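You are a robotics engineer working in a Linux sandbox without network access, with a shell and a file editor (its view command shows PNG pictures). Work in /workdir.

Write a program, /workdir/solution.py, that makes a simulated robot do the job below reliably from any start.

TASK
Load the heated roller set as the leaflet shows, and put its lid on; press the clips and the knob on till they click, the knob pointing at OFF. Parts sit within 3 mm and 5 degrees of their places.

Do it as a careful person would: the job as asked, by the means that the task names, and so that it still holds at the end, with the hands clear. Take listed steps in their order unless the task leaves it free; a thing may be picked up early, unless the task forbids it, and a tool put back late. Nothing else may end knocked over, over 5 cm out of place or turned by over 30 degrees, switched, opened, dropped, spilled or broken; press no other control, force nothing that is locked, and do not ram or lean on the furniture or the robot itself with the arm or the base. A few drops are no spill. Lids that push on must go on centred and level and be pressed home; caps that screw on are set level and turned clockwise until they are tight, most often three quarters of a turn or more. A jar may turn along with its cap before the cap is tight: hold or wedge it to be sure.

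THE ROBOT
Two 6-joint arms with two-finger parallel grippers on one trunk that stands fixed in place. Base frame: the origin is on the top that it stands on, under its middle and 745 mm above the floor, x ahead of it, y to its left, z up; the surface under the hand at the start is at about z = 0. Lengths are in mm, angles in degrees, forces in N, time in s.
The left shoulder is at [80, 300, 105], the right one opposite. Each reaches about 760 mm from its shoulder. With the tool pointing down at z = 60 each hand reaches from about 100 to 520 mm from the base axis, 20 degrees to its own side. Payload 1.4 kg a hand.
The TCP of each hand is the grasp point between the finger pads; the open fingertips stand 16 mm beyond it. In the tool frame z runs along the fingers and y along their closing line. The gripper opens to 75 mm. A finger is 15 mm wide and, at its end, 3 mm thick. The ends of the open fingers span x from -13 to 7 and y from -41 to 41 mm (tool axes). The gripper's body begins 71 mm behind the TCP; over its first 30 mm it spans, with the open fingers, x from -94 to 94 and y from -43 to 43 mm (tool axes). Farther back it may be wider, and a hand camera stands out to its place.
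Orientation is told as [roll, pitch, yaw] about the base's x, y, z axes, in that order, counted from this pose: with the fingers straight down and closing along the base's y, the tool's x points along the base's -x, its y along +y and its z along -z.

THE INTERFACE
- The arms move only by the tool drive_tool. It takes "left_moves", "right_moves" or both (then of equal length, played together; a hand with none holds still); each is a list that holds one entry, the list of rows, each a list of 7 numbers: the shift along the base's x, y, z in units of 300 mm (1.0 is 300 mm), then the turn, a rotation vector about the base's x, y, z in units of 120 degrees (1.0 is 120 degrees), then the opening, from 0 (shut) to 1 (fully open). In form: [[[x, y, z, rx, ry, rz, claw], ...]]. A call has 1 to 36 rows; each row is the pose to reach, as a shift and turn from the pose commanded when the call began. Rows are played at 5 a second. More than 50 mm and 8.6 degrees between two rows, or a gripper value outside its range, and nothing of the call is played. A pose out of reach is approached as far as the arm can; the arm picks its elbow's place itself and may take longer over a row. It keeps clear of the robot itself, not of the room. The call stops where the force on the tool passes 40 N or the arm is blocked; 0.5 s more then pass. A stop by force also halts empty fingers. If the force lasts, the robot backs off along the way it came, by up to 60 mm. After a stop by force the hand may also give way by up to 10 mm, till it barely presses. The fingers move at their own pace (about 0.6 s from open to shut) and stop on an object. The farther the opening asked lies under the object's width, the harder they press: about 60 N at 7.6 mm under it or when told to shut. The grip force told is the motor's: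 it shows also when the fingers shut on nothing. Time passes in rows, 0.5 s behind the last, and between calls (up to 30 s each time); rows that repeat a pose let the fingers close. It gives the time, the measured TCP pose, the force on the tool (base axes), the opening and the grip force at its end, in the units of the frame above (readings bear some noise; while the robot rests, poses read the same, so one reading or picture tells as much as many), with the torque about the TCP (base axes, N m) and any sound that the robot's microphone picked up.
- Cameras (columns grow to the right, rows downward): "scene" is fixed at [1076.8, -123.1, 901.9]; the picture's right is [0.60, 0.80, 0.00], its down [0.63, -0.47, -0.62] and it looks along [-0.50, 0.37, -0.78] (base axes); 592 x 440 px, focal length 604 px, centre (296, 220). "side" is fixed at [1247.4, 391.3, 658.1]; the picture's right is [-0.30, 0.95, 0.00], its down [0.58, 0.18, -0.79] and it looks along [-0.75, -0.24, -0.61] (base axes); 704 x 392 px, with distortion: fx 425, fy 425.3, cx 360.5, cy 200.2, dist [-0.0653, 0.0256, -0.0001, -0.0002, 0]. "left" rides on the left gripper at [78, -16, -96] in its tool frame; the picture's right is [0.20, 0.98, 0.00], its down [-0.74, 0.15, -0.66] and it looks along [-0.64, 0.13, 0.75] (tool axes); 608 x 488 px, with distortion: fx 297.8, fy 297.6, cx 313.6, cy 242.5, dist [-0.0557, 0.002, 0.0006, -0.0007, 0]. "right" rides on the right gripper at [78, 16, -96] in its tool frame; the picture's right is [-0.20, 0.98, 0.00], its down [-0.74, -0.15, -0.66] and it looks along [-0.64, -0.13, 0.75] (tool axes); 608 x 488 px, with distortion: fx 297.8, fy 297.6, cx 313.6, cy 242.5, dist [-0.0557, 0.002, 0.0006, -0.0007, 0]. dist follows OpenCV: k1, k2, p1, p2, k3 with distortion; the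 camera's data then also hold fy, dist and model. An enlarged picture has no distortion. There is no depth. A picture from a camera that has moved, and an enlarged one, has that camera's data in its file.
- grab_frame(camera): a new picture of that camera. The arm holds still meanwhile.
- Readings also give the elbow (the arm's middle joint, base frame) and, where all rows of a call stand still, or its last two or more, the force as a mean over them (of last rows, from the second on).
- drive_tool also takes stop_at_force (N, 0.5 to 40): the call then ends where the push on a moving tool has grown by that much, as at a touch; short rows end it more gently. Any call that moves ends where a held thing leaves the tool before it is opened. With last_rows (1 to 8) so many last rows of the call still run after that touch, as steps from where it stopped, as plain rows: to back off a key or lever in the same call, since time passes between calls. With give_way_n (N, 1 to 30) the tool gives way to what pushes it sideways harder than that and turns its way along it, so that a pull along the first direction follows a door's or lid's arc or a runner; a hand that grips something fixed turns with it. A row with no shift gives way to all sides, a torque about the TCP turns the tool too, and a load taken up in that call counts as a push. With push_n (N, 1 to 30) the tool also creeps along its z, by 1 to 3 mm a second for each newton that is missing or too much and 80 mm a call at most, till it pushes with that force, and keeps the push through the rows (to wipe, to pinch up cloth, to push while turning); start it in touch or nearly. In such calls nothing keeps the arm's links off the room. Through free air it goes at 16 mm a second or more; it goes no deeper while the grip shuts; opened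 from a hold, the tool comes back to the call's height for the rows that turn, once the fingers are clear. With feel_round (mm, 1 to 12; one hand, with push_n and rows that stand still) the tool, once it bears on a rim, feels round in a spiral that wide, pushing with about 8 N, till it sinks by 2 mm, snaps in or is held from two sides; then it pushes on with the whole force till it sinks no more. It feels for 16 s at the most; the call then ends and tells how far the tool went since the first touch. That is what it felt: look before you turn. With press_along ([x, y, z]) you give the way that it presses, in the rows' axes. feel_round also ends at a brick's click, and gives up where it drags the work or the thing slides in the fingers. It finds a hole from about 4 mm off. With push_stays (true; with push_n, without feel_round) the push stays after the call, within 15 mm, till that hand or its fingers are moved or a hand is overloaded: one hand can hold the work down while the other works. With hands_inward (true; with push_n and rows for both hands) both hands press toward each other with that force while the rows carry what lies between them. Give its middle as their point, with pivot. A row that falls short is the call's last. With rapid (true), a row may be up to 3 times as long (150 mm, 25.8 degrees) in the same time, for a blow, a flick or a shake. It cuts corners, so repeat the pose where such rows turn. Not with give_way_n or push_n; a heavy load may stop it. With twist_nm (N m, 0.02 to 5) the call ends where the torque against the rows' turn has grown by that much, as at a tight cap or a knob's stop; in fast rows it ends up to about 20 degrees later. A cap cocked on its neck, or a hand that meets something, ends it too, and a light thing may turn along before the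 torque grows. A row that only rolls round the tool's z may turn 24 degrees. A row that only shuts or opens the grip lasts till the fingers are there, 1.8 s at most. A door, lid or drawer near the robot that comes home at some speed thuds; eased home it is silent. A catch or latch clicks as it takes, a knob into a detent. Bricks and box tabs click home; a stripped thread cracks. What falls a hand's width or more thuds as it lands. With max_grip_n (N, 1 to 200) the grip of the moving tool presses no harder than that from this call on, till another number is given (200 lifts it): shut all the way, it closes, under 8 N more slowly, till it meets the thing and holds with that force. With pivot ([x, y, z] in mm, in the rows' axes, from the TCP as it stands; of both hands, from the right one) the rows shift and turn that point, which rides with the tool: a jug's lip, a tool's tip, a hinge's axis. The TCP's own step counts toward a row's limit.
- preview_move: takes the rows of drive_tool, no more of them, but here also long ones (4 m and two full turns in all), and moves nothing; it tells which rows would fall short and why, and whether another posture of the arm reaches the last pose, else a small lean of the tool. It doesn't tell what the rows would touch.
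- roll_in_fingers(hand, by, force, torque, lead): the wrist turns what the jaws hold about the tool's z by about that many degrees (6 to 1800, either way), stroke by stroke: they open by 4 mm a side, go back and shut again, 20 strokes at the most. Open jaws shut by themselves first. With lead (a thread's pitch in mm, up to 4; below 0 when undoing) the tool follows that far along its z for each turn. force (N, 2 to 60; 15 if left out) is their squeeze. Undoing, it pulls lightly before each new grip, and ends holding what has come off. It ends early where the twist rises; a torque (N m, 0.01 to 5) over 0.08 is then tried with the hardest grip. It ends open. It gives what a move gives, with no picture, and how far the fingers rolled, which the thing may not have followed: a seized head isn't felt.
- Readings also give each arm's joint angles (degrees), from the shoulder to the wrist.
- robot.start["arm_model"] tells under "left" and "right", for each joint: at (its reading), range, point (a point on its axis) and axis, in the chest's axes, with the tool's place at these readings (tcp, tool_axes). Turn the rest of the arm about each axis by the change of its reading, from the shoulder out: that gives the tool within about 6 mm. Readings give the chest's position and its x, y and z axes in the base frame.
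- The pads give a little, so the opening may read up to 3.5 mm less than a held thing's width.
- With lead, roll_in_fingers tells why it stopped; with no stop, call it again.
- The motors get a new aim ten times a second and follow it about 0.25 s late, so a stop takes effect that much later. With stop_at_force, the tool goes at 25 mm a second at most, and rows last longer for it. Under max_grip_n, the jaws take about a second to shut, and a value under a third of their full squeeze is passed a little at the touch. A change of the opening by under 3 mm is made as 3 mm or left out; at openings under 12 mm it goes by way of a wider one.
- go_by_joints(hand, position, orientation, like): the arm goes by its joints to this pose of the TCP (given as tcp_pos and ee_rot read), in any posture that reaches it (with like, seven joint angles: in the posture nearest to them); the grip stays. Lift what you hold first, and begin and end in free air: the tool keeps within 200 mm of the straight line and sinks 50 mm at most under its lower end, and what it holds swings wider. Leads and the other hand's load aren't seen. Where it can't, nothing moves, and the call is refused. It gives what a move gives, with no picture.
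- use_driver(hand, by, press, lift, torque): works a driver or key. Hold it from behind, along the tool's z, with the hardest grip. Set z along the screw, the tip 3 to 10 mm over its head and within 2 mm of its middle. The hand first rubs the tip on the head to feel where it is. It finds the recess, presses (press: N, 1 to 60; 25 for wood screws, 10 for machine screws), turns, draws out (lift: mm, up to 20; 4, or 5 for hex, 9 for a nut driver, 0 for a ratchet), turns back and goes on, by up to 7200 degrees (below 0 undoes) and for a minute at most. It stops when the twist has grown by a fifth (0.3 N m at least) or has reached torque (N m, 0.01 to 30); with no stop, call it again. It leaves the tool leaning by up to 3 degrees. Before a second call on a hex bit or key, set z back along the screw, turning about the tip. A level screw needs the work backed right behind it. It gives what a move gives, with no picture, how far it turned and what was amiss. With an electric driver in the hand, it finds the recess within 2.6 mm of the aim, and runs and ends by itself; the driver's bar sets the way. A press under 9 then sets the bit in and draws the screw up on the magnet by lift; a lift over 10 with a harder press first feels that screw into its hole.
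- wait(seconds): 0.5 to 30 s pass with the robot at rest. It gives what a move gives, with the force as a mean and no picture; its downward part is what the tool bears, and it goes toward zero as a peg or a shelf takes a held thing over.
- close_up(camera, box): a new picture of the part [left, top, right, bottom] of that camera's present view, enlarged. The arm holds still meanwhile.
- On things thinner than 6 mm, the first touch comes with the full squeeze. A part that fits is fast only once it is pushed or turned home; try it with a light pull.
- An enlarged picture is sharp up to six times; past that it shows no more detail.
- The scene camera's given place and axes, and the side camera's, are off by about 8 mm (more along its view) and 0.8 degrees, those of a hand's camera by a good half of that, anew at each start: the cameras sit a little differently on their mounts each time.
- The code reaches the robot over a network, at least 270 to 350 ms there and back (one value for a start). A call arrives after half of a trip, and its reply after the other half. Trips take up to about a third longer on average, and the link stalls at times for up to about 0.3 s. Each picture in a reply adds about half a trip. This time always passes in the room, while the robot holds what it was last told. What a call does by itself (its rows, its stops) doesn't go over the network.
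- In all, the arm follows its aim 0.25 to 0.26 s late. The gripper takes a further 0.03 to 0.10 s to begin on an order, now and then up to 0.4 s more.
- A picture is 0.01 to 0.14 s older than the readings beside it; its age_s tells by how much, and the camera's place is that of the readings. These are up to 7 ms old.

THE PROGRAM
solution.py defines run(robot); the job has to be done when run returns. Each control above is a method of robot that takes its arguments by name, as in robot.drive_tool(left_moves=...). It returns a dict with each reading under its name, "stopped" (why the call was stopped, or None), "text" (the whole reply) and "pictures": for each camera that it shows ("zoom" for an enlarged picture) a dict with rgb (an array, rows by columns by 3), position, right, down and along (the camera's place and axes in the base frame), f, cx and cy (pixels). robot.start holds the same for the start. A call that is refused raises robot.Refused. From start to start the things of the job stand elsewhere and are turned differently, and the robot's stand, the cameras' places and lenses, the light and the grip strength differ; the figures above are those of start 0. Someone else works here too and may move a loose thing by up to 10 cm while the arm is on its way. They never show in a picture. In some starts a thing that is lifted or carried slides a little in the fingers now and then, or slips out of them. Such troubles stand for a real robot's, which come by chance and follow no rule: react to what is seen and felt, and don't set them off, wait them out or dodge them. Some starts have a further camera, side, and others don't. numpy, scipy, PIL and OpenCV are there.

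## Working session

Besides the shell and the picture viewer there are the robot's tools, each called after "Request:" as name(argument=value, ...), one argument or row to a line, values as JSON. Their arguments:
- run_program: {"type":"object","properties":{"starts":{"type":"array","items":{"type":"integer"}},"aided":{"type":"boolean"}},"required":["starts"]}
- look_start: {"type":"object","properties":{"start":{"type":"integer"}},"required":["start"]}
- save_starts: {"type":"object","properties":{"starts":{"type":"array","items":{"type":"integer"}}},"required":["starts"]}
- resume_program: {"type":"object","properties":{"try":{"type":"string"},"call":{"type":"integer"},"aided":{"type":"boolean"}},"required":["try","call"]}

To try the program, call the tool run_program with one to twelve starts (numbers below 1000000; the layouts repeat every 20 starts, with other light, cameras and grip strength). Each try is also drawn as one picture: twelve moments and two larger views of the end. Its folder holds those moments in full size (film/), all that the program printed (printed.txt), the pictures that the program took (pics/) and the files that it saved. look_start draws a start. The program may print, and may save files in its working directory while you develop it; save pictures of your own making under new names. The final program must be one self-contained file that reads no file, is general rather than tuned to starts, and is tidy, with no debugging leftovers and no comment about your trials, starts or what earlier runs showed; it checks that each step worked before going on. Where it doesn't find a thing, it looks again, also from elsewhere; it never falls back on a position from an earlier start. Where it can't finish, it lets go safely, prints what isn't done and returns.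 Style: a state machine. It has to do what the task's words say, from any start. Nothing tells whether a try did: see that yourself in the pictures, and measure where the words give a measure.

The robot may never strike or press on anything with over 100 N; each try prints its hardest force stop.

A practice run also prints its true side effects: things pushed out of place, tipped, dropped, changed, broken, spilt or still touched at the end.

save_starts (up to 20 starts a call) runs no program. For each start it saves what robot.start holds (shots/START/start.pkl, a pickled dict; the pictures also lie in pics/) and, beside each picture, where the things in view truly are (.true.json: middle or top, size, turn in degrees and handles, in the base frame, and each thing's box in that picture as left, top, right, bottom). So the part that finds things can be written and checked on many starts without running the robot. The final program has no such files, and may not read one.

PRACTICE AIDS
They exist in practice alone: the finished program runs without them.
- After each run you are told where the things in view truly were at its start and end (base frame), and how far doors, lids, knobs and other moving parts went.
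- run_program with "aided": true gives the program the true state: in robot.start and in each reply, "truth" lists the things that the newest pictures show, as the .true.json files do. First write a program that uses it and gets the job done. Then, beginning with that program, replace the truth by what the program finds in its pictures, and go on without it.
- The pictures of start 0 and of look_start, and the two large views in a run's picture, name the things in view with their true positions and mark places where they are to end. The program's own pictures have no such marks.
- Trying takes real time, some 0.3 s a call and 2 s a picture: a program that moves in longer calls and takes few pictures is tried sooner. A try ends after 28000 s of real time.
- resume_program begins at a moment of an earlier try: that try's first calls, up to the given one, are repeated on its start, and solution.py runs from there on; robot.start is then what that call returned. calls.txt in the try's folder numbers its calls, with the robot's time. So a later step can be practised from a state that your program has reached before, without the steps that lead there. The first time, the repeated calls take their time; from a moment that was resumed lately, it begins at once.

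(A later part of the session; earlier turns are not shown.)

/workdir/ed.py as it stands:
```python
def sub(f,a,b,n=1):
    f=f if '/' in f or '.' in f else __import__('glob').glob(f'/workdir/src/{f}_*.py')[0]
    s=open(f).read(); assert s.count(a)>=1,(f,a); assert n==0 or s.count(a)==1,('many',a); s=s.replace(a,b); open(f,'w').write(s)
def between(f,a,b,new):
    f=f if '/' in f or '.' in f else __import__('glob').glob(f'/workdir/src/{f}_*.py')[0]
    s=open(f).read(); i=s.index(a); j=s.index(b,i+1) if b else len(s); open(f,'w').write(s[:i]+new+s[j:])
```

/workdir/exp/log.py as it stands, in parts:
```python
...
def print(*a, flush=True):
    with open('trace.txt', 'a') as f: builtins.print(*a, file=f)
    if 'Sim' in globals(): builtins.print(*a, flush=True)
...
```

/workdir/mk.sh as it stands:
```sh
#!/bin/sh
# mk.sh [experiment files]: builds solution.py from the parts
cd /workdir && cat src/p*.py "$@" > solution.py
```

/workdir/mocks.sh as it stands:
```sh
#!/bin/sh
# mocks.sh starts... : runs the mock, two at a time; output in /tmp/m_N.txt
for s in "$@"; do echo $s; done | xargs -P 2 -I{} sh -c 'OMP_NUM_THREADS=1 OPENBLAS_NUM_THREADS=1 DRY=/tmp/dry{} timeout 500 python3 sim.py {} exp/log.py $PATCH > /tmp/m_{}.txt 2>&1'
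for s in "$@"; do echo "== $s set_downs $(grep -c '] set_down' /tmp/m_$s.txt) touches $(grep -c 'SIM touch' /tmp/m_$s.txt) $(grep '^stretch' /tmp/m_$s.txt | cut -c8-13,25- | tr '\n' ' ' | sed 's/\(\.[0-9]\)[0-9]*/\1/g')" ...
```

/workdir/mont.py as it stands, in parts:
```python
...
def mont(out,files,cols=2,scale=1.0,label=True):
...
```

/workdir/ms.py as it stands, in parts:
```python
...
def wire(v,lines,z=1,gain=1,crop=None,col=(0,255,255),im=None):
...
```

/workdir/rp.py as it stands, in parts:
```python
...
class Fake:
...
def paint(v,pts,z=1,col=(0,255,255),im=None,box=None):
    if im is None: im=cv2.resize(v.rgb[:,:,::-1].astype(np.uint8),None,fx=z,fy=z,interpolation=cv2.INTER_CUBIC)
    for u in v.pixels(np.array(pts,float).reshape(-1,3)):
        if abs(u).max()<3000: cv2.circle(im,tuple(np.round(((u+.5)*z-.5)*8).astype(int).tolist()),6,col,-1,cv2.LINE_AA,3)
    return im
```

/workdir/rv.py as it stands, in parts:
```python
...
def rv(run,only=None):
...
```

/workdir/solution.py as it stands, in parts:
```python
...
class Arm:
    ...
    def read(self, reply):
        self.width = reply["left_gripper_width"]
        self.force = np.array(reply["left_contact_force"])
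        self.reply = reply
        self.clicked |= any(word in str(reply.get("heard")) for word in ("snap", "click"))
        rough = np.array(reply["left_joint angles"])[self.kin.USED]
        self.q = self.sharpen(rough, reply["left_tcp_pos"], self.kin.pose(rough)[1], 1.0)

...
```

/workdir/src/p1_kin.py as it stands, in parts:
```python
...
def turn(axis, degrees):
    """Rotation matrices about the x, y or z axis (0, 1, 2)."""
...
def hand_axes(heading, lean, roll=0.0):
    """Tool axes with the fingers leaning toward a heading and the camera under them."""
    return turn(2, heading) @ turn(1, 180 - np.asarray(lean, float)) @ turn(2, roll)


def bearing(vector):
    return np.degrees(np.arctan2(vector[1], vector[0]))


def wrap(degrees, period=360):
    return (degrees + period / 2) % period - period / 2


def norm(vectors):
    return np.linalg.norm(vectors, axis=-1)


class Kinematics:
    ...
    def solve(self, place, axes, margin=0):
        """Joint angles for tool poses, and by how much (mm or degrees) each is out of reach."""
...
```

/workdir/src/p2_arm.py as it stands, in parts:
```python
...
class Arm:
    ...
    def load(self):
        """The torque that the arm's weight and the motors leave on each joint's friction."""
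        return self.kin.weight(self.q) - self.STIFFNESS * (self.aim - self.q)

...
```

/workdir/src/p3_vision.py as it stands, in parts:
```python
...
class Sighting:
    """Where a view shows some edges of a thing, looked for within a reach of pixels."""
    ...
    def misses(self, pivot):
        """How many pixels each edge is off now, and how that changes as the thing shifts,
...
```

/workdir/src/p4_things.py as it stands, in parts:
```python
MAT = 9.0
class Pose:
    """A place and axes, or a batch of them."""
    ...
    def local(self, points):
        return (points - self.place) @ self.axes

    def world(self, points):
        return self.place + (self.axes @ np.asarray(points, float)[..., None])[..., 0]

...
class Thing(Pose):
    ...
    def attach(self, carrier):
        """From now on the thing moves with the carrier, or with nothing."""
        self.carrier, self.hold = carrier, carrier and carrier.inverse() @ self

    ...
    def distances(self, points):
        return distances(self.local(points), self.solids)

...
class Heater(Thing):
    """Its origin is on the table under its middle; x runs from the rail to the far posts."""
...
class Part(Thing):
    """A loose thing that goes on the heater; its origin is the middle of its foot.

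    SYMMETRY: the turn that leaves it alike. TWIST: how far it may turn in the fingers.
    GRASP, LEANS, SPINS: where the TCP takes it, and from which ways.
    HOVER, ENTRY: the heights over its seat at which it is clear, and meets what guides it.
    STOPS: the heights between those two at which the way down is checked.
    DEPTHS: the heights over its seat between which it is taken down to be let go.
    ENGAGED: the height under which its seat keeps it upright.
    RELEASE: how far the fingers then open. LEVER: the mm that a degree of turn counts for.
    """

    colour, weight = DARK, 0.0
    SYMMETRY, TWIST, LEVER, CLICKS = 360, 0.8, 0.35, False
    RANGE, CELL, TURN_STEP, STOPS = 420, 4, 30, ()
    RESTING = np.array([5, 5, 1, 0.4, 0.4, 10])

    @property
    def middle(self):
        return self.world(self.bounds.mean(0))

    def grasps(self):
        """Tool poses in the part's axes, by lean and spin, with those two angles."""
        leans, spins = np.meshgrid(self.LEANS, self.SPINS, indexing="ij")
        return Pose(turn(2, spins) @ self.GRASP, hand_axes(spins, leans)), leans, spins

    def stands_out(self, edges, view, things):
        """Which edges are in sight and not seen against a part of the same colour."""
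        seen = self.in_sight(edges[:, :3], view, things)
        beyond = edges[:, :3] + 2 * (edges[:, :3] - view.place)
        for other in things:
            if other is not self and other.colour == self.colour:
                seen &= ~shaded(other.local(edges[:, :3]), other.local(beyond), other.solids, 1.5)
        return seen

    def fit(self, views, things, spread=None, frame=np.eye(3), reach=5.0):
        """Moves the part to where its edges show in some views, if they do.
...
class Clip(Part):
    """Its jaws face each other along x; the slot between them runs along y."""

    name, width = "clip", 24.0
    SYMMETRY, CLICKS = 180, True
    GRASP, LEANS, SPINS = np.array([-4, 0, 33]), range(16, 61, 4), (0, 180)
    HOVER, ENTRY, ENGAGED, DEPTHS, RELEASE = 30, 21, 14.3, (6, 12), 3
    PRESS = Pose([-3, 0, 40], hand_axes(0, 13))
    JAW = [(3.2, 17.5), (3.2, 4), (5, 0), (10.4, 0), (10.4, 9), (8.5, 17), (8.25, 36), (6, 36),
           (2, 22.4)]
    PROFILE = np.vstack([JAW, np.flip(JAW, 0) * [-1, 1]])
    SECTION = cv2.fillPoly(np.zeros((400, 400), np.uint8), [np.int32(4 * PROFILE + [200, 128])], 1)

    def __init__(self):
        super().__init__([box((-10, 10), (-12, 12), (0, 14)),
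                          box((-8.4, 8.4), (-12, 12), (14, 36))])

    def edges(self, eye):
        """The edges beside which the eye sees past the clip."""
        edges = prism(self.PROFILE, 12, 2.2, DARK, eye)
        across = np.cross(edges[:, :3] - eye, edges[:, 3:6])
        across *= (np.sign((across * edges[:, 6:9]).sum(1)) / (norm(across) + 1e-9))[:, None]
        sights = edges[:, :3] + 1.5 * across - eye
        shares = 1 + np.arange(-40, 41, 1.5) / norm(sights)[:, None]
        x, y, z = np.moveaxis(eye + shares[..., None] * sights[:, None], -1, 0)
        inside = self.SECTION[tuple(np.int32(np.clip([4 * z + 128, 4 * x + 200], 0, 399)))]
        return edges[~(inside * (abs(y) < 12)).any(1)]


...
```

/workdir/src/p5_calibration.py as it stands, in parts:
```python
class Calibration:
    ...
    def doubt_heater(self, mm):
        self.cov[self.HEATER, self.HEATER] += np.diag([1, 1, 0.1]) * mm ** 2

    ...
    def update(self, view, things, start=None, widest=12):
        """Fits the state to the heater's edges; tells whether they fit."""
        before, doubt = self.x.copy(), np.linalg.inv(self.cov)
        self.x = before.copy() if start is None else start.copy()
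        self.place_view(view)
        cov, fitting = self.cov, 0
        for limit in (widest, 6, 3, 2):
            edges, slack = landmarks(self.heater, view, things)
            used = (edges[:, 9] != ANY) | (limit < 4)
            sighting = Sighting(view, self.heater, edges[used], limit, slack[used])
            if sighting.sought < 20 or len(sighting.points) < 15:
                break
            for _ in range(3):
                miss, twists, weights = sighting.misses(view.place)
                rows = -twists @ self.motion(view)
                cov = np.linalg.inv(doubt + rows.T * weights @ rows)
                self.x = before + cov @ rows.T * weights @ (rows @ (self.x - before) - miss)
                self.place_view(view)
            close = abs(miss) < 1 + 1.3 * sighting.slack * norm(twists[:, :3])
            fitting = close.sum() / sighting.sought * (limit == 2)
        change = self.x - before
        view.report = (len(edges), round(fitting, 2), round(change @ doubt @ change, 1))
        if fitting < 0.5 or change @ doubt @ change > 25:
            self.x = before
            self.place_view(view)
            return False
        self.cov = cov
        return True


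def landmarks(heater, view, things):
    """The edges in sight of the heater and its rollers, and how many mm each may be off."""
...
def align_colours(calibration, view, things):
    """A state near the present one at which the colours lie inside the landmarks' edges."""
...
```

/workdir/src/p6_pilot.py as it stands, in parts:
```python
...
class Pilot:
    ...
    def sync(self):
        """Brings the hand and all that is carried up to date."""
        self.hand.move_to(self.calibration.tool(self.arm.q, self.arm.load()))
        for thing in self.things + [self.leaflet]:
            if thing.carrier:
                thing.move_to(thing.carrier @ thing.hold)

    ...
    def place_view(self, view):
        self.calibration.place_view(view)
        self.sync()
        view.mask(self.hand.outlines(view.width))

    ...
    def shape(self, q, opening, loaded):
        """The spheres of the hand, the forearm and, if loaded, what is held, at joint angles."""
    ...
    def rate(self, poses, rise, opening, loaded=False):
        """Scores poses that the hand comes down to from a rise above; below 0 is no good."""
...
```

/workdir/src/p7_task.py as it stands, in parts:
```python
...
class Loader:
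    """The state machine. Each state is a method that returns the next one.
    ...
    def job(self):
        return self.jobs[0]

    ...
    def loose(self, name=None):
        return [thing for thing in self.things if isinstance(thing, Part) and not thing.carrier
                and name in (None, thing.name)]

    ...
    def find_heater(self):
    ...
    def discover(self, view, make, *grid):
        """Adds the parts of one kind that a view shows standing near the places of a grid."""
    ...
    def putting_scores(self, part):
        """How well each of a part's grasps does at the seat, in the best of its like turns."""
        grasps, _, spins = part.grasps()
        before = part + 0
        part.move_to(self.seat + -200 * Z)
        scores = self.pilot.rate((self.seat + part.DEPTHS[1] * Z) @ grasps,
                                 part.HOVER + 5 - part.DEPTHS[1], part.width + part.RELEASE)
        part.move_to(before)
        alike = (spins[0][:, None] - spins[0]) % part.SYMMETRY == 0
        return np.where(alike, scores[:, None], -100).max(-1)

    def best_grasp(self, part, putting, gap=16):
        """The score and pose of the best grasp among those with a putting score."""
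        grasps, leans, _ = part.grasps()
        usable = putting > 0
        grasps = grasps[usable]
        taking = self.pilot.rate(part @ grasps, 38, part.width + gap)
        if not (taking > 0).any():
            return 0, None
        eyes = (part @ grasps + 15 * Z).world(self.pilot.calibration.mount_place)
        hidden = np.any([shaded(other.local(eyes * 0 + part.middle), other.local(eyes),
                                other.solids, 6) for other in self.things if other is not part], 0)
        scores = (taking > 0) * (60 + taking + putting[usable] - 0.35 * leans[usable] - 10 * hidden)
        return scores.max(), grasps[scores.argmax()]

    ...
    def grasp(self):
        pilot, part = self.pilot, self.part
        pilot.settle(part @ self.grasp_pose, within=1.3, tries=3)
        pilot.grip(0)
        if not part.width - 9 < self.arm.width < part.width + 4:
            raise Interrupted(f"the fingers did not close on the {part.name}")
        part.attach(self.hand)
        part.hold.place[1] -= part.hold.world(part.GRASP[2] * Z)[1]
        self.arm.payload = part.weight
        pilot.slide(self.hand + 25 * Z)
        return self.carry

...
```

```bash
cd /workdir && grep -n 'self.pull = max' src/p7_task.py && cat > c2.py <<'EOF'
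"""find_heater and refit on real views, bare and loaded; lid hunts"""
from rv import *
for run,ks in (('39',[6,10,480,501]),('37',[6,14]),('35',[6,506]),('29',[6])):
    A=rv('025_start'+run); 
    # add all views from well above the heater
    ks=ks+[k for k,v in A.items() if k>100 and v.place[2]>230 and v.H.local(v.place)[0]<0 and len(landmarks(v.H,v,v.things)[0])>150][:5]
    for k in ks:
        if k not in A: continue
        v=A[k]; C=v.C; true=C.x[33:].copy(); cam=v.H.local(v.place)
        seated=[t.hold.place for t in v.things if t.carrier is v.H]
        filled=[[int(any(norm(p-q)<2 for q in seated)) for p in row] for row in Heater.POSTS]
        sc,pose=find_heater(v,filled); C.x[33:]=pose; C.place_view(v); C.doubt_heater(30)
        ok=C.update(v,v.things,align_colours(C,v,v.things))
        print(run,k,'cam',cam.round(),'filled',np.sum(filled),'score %.2f'%sc,'rough',pose-true,ok,[float(x) for x in v.report],'final',C.x[33:]-true,[ (t.name,t.car) for t in v.things if isinstance(t,Lid) and t.place[2]>40])
EOF
timeout 500 python3 c2.py; grep -n -E 'look #(5[2-8][0-9])' runs/025_start36/trace.txt | cut -c1-120 | head -20
```

```text
301:            self.pull = max(self.pull, 44 - self.pulled)
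39 6 cam [-110.  109.  217.] filled 0 score 0.56 rough [ 0.5  -0.27  0.03] True [321.0, 0.94, 0.1] final [ 0.24  0.01 -0.  ] []
39 10 cam [-160.   13.  117.] filled 0 score 0.40 rough [-2.51  2.91  0.25] True [251.0, 0.92, 0.1] final [ 0.02 -0.07 -0.03] []
39 480 cam [-125.   38.  210.] filled 12 score 0.29 rough [-3.96  0.72  0.12] True [188.0, 0.96, 0.7] final [ 0.05 -0.07 -0.  ] []
39 501 cam [-137.   40.  212.] filled 12 score 0.27 rough [-3.06 -1.52  0.24] True [179.0, 0.95, 1.2] final [ 0.11 -0.2  -0.08] []
39 516 cam [-188.   34.  293.] filled 12 score 0.24 rough [-0.75  0.37  0.24] True [169.0, 0.53, 1.4] final [ 0.77 -0.67 -0.16] [('lid', 'NoneType')]
37 6 cam [-121.  115.  223.] filled 0 score 0.55 rough [-2.33 -0.89 -0.03] True [325.0, 0.93, 0.1] final [-0.02  0.17 -0.01] []
37 14 cam [-159.  -93.  213.] filled 0 score 0.55 rough [ 0.46 -2.58 -0.01] True [304.0, 0.99, 0.1] final [ 0.05 -0.01 -0.01] []
37 476 cam [-54. 211. 233.] filled 12 score 0.34 rough [-5.6   6.01 -0.16] True [198.0, 0.98, 1.9] final [ 0.    0.33 -0.24] []
37 488 cam [-81. 113. 245.] filled 12 score 0.27 rough [-3.07  4.83 -0.13] True [174.0, 1.0, 0.9] final [ 0.28  0.23 -0.12] []
37 504 cam [-194.   37.  299.] filled 12 score 0.19 rough [ 1.01  0.26 -0.13] True [165.0, 0.68, 1.1] final [ 0.4  -0.2  -0.43] [('lid', 'NoneType')]
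35 6 cam [-118.  113.  223.] filled 0 score 0.56 rough [0.86 0.39 0.42] True [330.0, 0.94, 0.0] final [-0.11 -0.05 -0.05] []
35 506 cam [-150.   35.  206.] filled 12 score 0.30 rough [-4.59  1.55  0.65] True [170.0, 0.98, 0.9] final [ 0.13 -0.05  0.05] []
35 491 cam [-86. 120. 237.] filled 12 score 0.31 rough [-2.03  3.8   0.59] True [183.0, 1.0, 1.3] final [0.29 0.1  0.05] []
35 536 cam [-83. 120. 241.] filled 12 score 0.28 rough [-2.63  2.18  0.71] True [171.0, 0.98, 2.4] final [ 0.57 -0.06  0.06] []
29 6 cam [-75. 116. 199.] filled 0 score 0.50 rough [-1.59  0.1   1.74] True [320.0, 0.94, 0.1] final [ 0.16 -0.12 -0.03] []
29 198 cam [-167.   22.  234.] filled 7 score 0.31 rough [-2.43 -3.22 -3.51] True [179.0, 0.94, 0.2] final [ 0.01 -0.   -0.  ] []
29 283 cam [-161.   54.  242.] filled 11 score 0.29 rough [-4.48  0.65  1.5 ] True [170.0, 0.91, 1.5] final [-0.1   0.14  0.  ] []
29 485 cam [-69. 233. 238.] filled 12 score 0.35 rough [-5.11  2.07  2.14] True [199.0, 0.98, 0.4] final [ 0.4  -0.86  0.42] []
425:  look #520 due seen 77.0 0.62 3.0 at [438.2  93.8 120.7] lean 51 heading -0
433:  look #532  seen 59.0 0.66 2.3 at [376.7  96.5 128.1] lean 49 heading 0
437:  look #535  seen 53.0 0.74 1.4 at [444.5  95.3 105.5] lean 50 heading -1
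443:  look #546 due seen 72.0 0.71 1.0 at [435.1  86.4 115.5] lean 49 heading -3
450:  look #557  seen 56.0 0.64 2.3 at [436.2 103.  109.6] lean 51 heading 1
457:  look #568  seen 64.0 0.59 0.6 at [413.5  85.8 114.1] lean 48 heading -4
465:  look #580  seen 44.0 0.68 2.6 at [359.8 115.1 118.5] lean 48 heading 3
469:  look #583  seen 62.0 0.66 3.0 at [409.1 108.5 113.6] lean 47 heading -3
```

```bash
cd /workdir && cat > c3.py <<'EOF'
from rv import *
def marks(v,z=1.5):
    v.C.update(v,v.things,widest=8); e,sl=landmarks(v.H,v,v.things); im=wire(v,[],z,1.3)
    paint(v,e[:,:3],z,(0,0,255),im); s=Sighting(v,v.H,e,2,sl); m,g,w=s.misses(v.place); ok=abs(m)<1+1.3*s.slack*norm(g[:,:3]); P=v.H.world(s.points)
    for sel,c in ((ok,(0,255,0)),(~ok,(0,255,255))): paint(v,P[sel],z,c,im)
    print([float(x) for x in v.report],[(t.car,v.H.local(t.place)) for t in v.things if isinstance(t,Lid)]); return im[:int(330*z),int(100*z):int(540*z)]
ims=[]
for run,ks in (('39',[516,529,527]),('37',[504])):
    V=rv('025_start'+run,ks); ims+=[marks(V[k]) for k in ks]
mont('/workdir/v/a.png',ims,2)
EOF
timeout 100 python3 c3.py
```

```text
[169.0, 0.53, 2.1] [('NoneType', array([ 40.85,  -6.82, 113.37]))]
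[125.0, 0.48, 1.8] [('Hand', array([34.17, -0.32, 64.17]))]
[65.0, 0.86, 5.2] [('Hand', array([ 37.66,   1.39, 119.17]))]
[165.0, 0.67, 2.7] [('NoneType', array([ 40.71,  -3.6 , 114.5 ]))]
```

View /workdir/v/a.png

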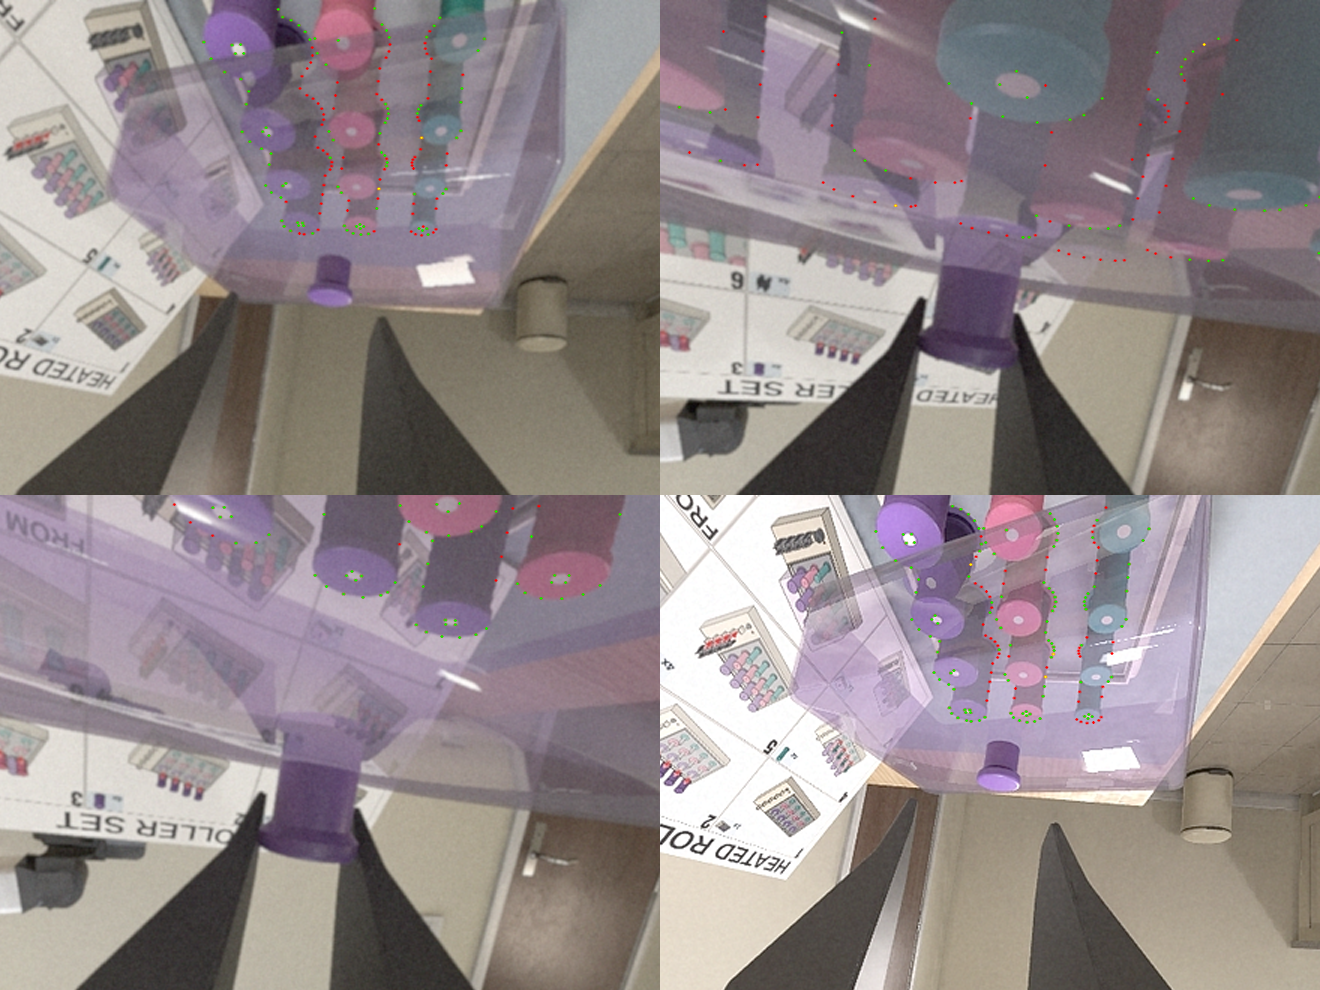

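```bash
cd /workdir && python3 - <<'EOF'
from ed import *
sub('p5','''        if fitting < 0.5 or change @ doubt @ change > 25:
''','''        veiled = any(isinstance(thing, Lid) and thing.place[2] > 2 * MAT for thing in things)
        if fitting < (0.35 if veiled else 0.5) or change @ doubt @ change > 25:
''')
EOF
cat > c4.py <<'EOF'
from rv import *
class L: pass
for run,ks in (('39',[516]),('37',[504])):
    A=rv('025_start'+run)
    ks=[k for k,v in A.items() if k>=ks[0] and v.place[2]>200 and any(isinstance(t,Lid) and t.car!='Hand' for t in v.things)]
    for k in ks[:14]:
        v=A[k]; v.C.update(v,v.things,widest=8); lid=[t for t in v.things if isinstance(t,Lid)][0]
        tr=[(np.array(t['centre']),t['yaw'],t['tilt']) for t in v.truth if 'lid' in t['name']]; th=[np.array(t['centre']) for t in v.truth if 'heater' in t['name']]
        s=L(); s.things=[t for t in v.things if t is not lid]; x,y,z=v.H.world(Heater.LID_SEAT)
        Loader.discover(s,v,Lid,[x],[y],[z,z+62]); new=[t for t in s.things if isinstance(t,Lid)]
        print(run,k,'cam',v.H.local(v.place).round(),'old',v.H.local(lid.place),'new',[(v.H.local(t.place),round(bearing(t.axes[:,0]),1)) for t in new],'truth',tr,th)
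EOF
timeout 400 python3 c4.py 2>&1 | sed 's/np.float64//g; s/array//g'
```

```text
39 516 cam [-189.   35.  294.] old [ 40.85  -6.82 113.37] new [(([ 37.2 ,  -4.27, 113.68]), (97.1))] truth [(([558., 140., 161.]), -83.0, 0)] [([520., 145.,  53.])]
39 518 cam [-61. -56. 224.] old [ 41.05  -7.13 113.37] new [] truth [(([558., 140., 161.]), -83.0, 0)] [([520., 145.,  53.])]
37 504 cam [-195.   37.  299.] old [ 40.71  -3.6  114.5 ] new [(([ 38.  ,  -2.73, 113.35]), (-75.2))] truth [(([546., 142., 161.]), -75.0, 0)] [([508., 145.,  53.])]
37 506 cam [-65. -62. 234.] old [ 40.64  -3.71 114.5 ] new [] truth [(([546., 142., 161.]), -75.0, 0)] [([508., 145.,  53.])]
```

```bash
cd /workdir && grep -n -E 'choose|out of reach|reach' runs/025_start28/trace.txt | tail -8 | cut -c1-150; cat > c5.py <<'EOF'
from rv import *
A=rv('025_start28'); k=max(A); v=A[k]
st=pickle.load(open('/workdir/shots/8/start.pkl','rb')); ld=Loader(Fake(st)); p=ld.pilot
p.calibration.x=v.C.x.copy(); p.calibration.place_view(v)
for t in v.things:
    if isinstance(t,Heater): ld.things.append(ld.heater)
    else:
        if t.car=='Heater': t.attach(ld.heater)
        ld.things.append(t)
p.sync(); print(ld.heater.place,[(t.name,t.car,ld.heater.local(t.place).round()) for t in ld.things if isinstance(t,(Clip,Knob))])
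n=sum(getattr(t,'car','')=='Heater' for t in ld.things); del ld.jobs[:n]; print(n,ld.job.name)
for part in ld.loose('clip'):
    d=ld.putting_scores(part); print([ (round(ld.best_grasp(part,pt,g)[0],1)) for g in (16,8) for pt in (d,np.ones_like(d))])
EOF
timeout 200 python3 c5.py 2>&1 | sed 's/np.float64//g; s/array//g'
```

```text
323:[326 631s] choose
324:clip: none is within reach
328:[330 642s] choose
329:clip: none is within reach
333:[334 653s] choose
334:clip: none is within reach
338:[338 662s] choose
339:clip: none is within reach
[521.52 150.85   0.  ] [('clip', 'Heater', ([-118.,  -72.,   51.])), ('knob', 'NoneType', ([-104.,  124.,   10.])), ('clip', 'NoneType', ([ 21., 122.,   9.])), ('clip', 'NoneType', ([143., 121.,   7.]))]
13 clip
[0, 0, (137.0), (94.6)]
[0, 0, 0, 0]
```

```bash
cd /workdir && python3 - <<'EOF'
from ed import *
between('p4','    def grasps(self):','    def stands_out','''    def grasps(self):
        """Tool poses in the part's axes, by lean and spin, with their spins and drawbacks."""
        leans, spins = np.meshgrid(self.LEANS, self.SPINS, indexing="ij")
        drawbacks = 0.35 * leans + 2 * abs(wrap(spins, self.FLATS or 1))
        return Pose(turn(2, spins) @ self.GRASP, hand_axes(spins, leans)), spins, drawbacks

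    def squeeze(self, hand):
        """The hand has shut on the part, which centres it and turns its flats to the pads."""
        self.attach(hand)
        if self.FLATS:
            skew = wrap(bearing(self.hold.axes[1]) - 90, self.FLATS)
            self.hold.axes = self.hold.axes @ turn(2, skew)
        self.hold.place[1] -= self.hold.world(self.GRASP[2] * Z)[1]

''')
sub('p4','''    SYMMETRY, TWIST, LEVER, CLICKS = 360, 0.8, 0.35, False
''','''    SYMMETRY, FLATS, TWIST, LEVER, CLICKS = 360, None, 0.8, 0.35, False
''')
sub('p4','''    SYMMETRY: the turn that leaves it alike. TWIST: how far it may turn in the fingers.
''','''    SYMMETRY: the turn that leaves it alike. FLATS: the turn from one flat to the next, if any.
    TWIST: how far it may turn in the fingers.
''')
sub('p4','''    SYMMETRY, CLICKS = 180, True
    GRASP, LEANS, SPINS = np.array([-4, 0, 33]), range(16, 61, 4), (0, 180)
''','''    SYMMETRY, FLATS, CLICKS = 180, 180, True
    GRASP, LEANS, SPINS = np.array([-4, 0, 33]), range(16, 61, 4), (-14, 0, 14, 166, 180, 194)
''')
sub('p7','grasps, _, spins = part.grasps()','grasps, spins, _ = part.grasps()')
sub('p7','grasps, leans, _ = part.grasps()','grasps, _, drawbacks = part.grasps()')
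sub('p7','scores = (taking > 0) * (60 + taking + putting[usable] - 0.35 * leans[usable] - 10 * hidden)','scores = (taking > 0) * (80 + taking + (putting - drawbacks)[usable] - 10 * hidden)')
sub('p7','''        part.attach(self.hand)
        part.hold.place[1] -= part.hold.world(part.GRASP[2] * Z)[1]
''','''        part.squeeze(self.hand)
''')
EOF
cat >> c5.py <<'EOF'
    for g in (16,8):
        for pt in (d,np.ones_like(d)):
            s,gp=ld.best_grasp(part,pt,g)
            if s: print(g,round(s),bearing(gp.axes[:,2]).round(),np.degrees(np.arccos(-gp.axes[2,2])).round())
print(d.round())
EOF
timeout 200 python3 c5.py 2>&1 | sed 's/np.float64//g; s/array//g'
```

```text
[521.52 150.85   0.  ] [('clip', 'Heater', ([-118.,  -72.,   51.])), ('knob', 'NoneType', ([-104.,  124.,   10.])), ('clip', 'NoneType', ([ 21., 122.,   9.])), ('clip', 'NoneType', ([143., 121.,   7.]))]
13 clip
[0, 0, (157.0), (114.6)]
8 157 0.0 16.0
8 115 0.0 16.0
[0, 0, 0, 0]
[[43. 43. 37. 43. 43. 37.]
 [43. 43. 37. 43. 43. 37.]
 [45. 42. 37. 45. 42. 37.]
 [46. 42. 37. 46. 42. 37.]
 [45. 42. 37. 45. 42. 37.]
 [44. 42. 37. 44. 42. 37.]
 [43. 41. 38. 43. 41. 38.]
 [43. 41. 38. 43. 41. 38.]
 [44. 41. 39. 44. 41. 39.]
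 [44. 41. 39. 44. 41. 39.]
 [44. 41. 40. 44. 41. 40.]
 [44. 41. 40. 44. 41. 40.]]
```

```bash
cd /workdir && cat >> c5.py <<'EOF'
Clip.SPINS=(-30,-20,-14,0,14,150,160,166,180,194)
for part in ld.loose('clip'):
    print(bearing(part.axes[:,0]),part.place); g,_,_=part.grasps()
    for gap in (16,8): print(p.rate(part@g,38,24+gap).round().astype(int).T)
part=ld.loose('clip')[1]; pose=part@Pose(turn(2,-14)@part.GRASP,hand_axes(-14,44)); 
if pose.axes[0,2]<0: pose=part@Pose(turn(2,166)@part.GRASP,hand_axes(166,44))
q,sh=p.calibration.solve(pose); print(q,sh); m,r,w=p.shape(q[None],32,False)
for t in [p.bench]+ld.things:
    d=(t.distances(m[0])-r)*w; i=d.argmin()
    if d[i]<10: print(getattr(t,'name',type(t).__name__),d[i],pose.local(m[0,i]),ld.heater.local(m[0,i]))
EOF
timeout 200 python3 c5.py 2>&1 | sed 's/np.float64//g; s/array//g' | tail -n +19
```

```text
2.1819641468916195 [543.47 272.54   9.02]
[[  -8   -7   -6   -6   -6   -6   -6   -5   -4   -4   -3  -11]
 [ -11  -10   -7   -6   -6   -6   -6   -6   -5   -8  -13  -13]
 [ -12  -10   -7   -5   -5   -5   -5   -4   -4   -8  -16  -14]
 [ -11  -11  -11  -11  -11  -15  -20  -24  -24  -24  -24  -24]
 [ -19  -19  -19  -19  -19  -19  -20  -25  -29  -34  -39  -40]
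 [-100 -100 -100 -100 -100 -100 -100 -100 -100 -100 -100 -100]
 [-100 -100 -100 -100 -100 -100 -100 -100 -100 -100 -100 -100]
 [-100 -100 -100 -100 -100 -100 -100 -100 -100 -100 -100 -100]
 [-100 -100 -100 -100 -100 -100 -100 -100 -100 -100 -100 -100]
 [-100 -100 -100 -100 -100 -100 -100 -100 -100 -100 -100 -100]]
[[  -1   35   34   34   34   34   34   34   35   34   32  -11]
 [  -1   37   37   37   37   36   37   36   35   -8  -13  -13]
 [  -1   39   39   39   39   37   36   34   -1   -8  -16  -14]
 [  39   37   -2   -6   -7   -8   -8  -15  -18  -18  -18  -18]
 [  -3   -3   -4   -6  -11  -15  -20  -24  -24  -28  -32  -29]
 [-100 -100 -100 -100 -100 -100 -100 -100 -100 -100 -100 -100]
 [-100 -100 -100 -100 -100 -100 -100 -100 -100 -100 -100 -100]
 [-100 -100 -100 -100 -100 -100 -100 -100 -100 -100 -100 -100]
 [-100 -100 -100 -100 -100 -100 -100 -100 -100 -100 -100 -100]
 [-100 -100 -100 -100 -100 -100 -100 -100 -100 -100 -100 -100]]
4.8628364459108795 [665.81 270.36   7.06]
[[-100 -100 -100 -100 -100 -100 -100  -10  -10   -9   -8  -13]
 [-100 -100 -100 -100 -100 -100  -10  -10  -10   -9  -11  -13]
 [-100 -100 -100 -100 -100 -100  -11  -11  -10  -10  -13  -13]
 [-100 -100 -100 -100 -100 -100  -27  -32  -32  -32  -32  -32]
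 [-100 -100 -100 -100 -100 -100 -100  -32  -37  -42  -47  -47]
 [-100 -100 -100 -100 -100 -100 -100 -100 -100 -100 -100 -100]
 [-100 -100 -100 -100 -100 -100 -100 -100 -100 -100 -100 -100]
 [-100 -100 -100 -100 -100 -100 -100 -100 -100 -100 -100 -100]
 [-100 -100 -100 -100 -100 -100 -100 -100 -100 -100 -100 -100]
 [-100 -100 -100 -100 -100 -100 -100 -100 -100 -100 -100 -100]]
[[-100 -100 -100 -100 -100 -100 -100   35   35   34   -3  -13]
 [-100 -100 -100 -100 -100 -100   -2   -8   -8   -9  -11  -13]
 [-100 -100 -100 -100 -100 -100   -2  -10  -10  -10  -13  -13]
 [-100 -100 -100 -100 -100 -100  -16  -16  -25  -25  -26  -26]
 [-100 -100 -100 -100 -100 -100 -100  -31  -31  -31  -32  -32]
 [-100 -100 -100 -100 -100 -100 -100 -100 -100 -100 -100 -100]
 [-100 -100 -100 -100 -100 -100 -100 -100 -100 -100 -100 -100]
 [-100 -100 -100 -100 -100 -100 -100 -100 -100 -100 -100 -100]
 [-100 -100 -100 -100 -100 -100 -100 -100 -100 -100 -100 -100]
 [-100 -100 -100 -100 -100 -100 -100 -100 -100 -100 -100 -100]]
[ 1.68 48.8  62.32 23.57 85.29 -7.67] 0.0
Heater 1.6451697570086903 [ 11.03 -30.01 -28.01] [107.81  95.63  52.52]
clip -4.654967407073649 [ 87.38 -17.51 -89.52] [ 13.18 122.79  43.72]
clip 9.389674844201231 [-6.46 15.98  5.99] [150.57 135.62  40.26]
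```

```bash
cd /workdir && python3 - <<'EOF'
from ed import *
sub('p4','''    GRASP, LEANS, SPINS = np.array([-4, 0, 33]), range(16, 61, 4), (-14, 0, 14, 166, 180, 194)
''','''    GRASP, LEANS = np.array([-4, 0, 33]), range(16, 61, 4)
    SPINS = [end + skew for end in (0, 180) for skew in (-22, -11, 0, 11, 22)]
''')
between('c5.py',"Clip.SPINS=(-30",None,'''ld.things.remove(ld.loose('clip')[0]); part=ld.loose('clip')[0]; g,_,_=part.grasps()
for gap in (16,8): print(p.rate(part@g,38,24+gap).round().astype(int).T[:5])
''')
EOF
timeout 200 python3 c5.py 2>&1 | sed 's/np.float64//g; s/array//g' | tail -n 10; ./mk.sh exp/log.py; ./mocks.sh 10 11 12 15
```

```text
[[-100 -100 -100 -100 -100 -100  -11  -10  -10   -9   -9  -13]
 [-100 -100 -100 -100 -100 -100  -16  -16  -16  -16  -16  -16]
 [-100 -100 -100 -100 -100 -100  -27  -32  -32  -32  -32  -32]
 [-100 -100 -100 -100 -100 -100  -27  -32  -37  -42  -44  -44]
 [-100 -100 -100 -100 -100 -100 -100  -32  -37  -42  -47  -51]]
[[-100 -100 -100 -100 -100 -100   31   35   35   35   -3  -13]
 [-100 -100 -100 -100 -100 -100   -2   -3   -5   -6   -6  -13]
 [-100 -100 -100 -100 -100 -100  -16  -16  -25  -25  -26  -26]
 [-100 -100 -100 -100 -100 -100  -27  -28  -29  -29  -30  -30]
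 [-100 -100 -100 -100 -100 -100 -100  -32  -36  -37  -37  -37]]
== 10 set_downs 1 touches 4  779.1 40 (84.0, -8.0, -0.5, 4.5, 1.4)  779.0 0 (84.0, -8.0, -0.5, 4.5, 1.4)  779.2 0 (84.0, -8.0, -2.0, 2.5, 3.6) 
t 781.5000000000007 troubles ['left 0']
sim time 782 pics 131 calls 430 cpu 47
== 11 set_downs 1 touches 1  780.2 40 (84.0, -8.0, -2.0, 2.5, 3.8)  780.3 0 (84.0, -8.0, -2.0, 2.5, 3.6)  780.6 0 (84.0, -8.0, -2.0, 2.5, 3.5) 
t 834.6500000000005 troubles ['left 0']
sim time 835 pics 141 calls 459 cpu 47
== 12 set_downs 1 touches 2  773.8 40 (82.0, 0.0, 1.0, 4.5, 4.1)  773.5 0 (82.0, 0.0, 1.0, 4.5, 4.1)  773.9 0 (84.0, -8.0, 4.0, 2.5, 2.8) 
t 780.2000000000006 troubles ['left 0']
sim time 780 pics 130 calls 429 cpu 47
== 15 set_downs 1 touches 3  773.5 40 (82.0, 0.0, 1.0, 4.5, 4.2)  773.3 0 (82.0, 0.0, 1.0, 4.5, 4.1)  773.6 0 (82.0, 0.0, 1.0, 4.5, 4.1) 
t 813.4000000000007 troubles ['left 0']
sim time 813 pics 136 calls 443 cpu 47
```

```bash
cd /workdir && grep -h 'SIM grasp clip' /tmp/m_10.txt /tmp/m_11.txt /tmp/m_12.txt /tmp/m_15.txt | awk '{print $(NF-2), $NF}' | tr '\n' ';'; echo; ./mk.sh exp/log.py; python3 -c "import ast;ast.parse(open('solution.py').read())"; rm -rf src_026; cp -r src src_026
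```

```text
16 -4;13 2;16 7;13 2;32 -6;13 2;44 6;13 1;16 -7;13 -2;20 4;13 -2;32 -10;13 -2;44 2;13 -2;16 -4;13 1;16 7;13 1;32 -7;13 1;40 5;13 1;16 -5;13 -0;16 6;13 -0;32 -7;13 -0;40 5;13 0;
```

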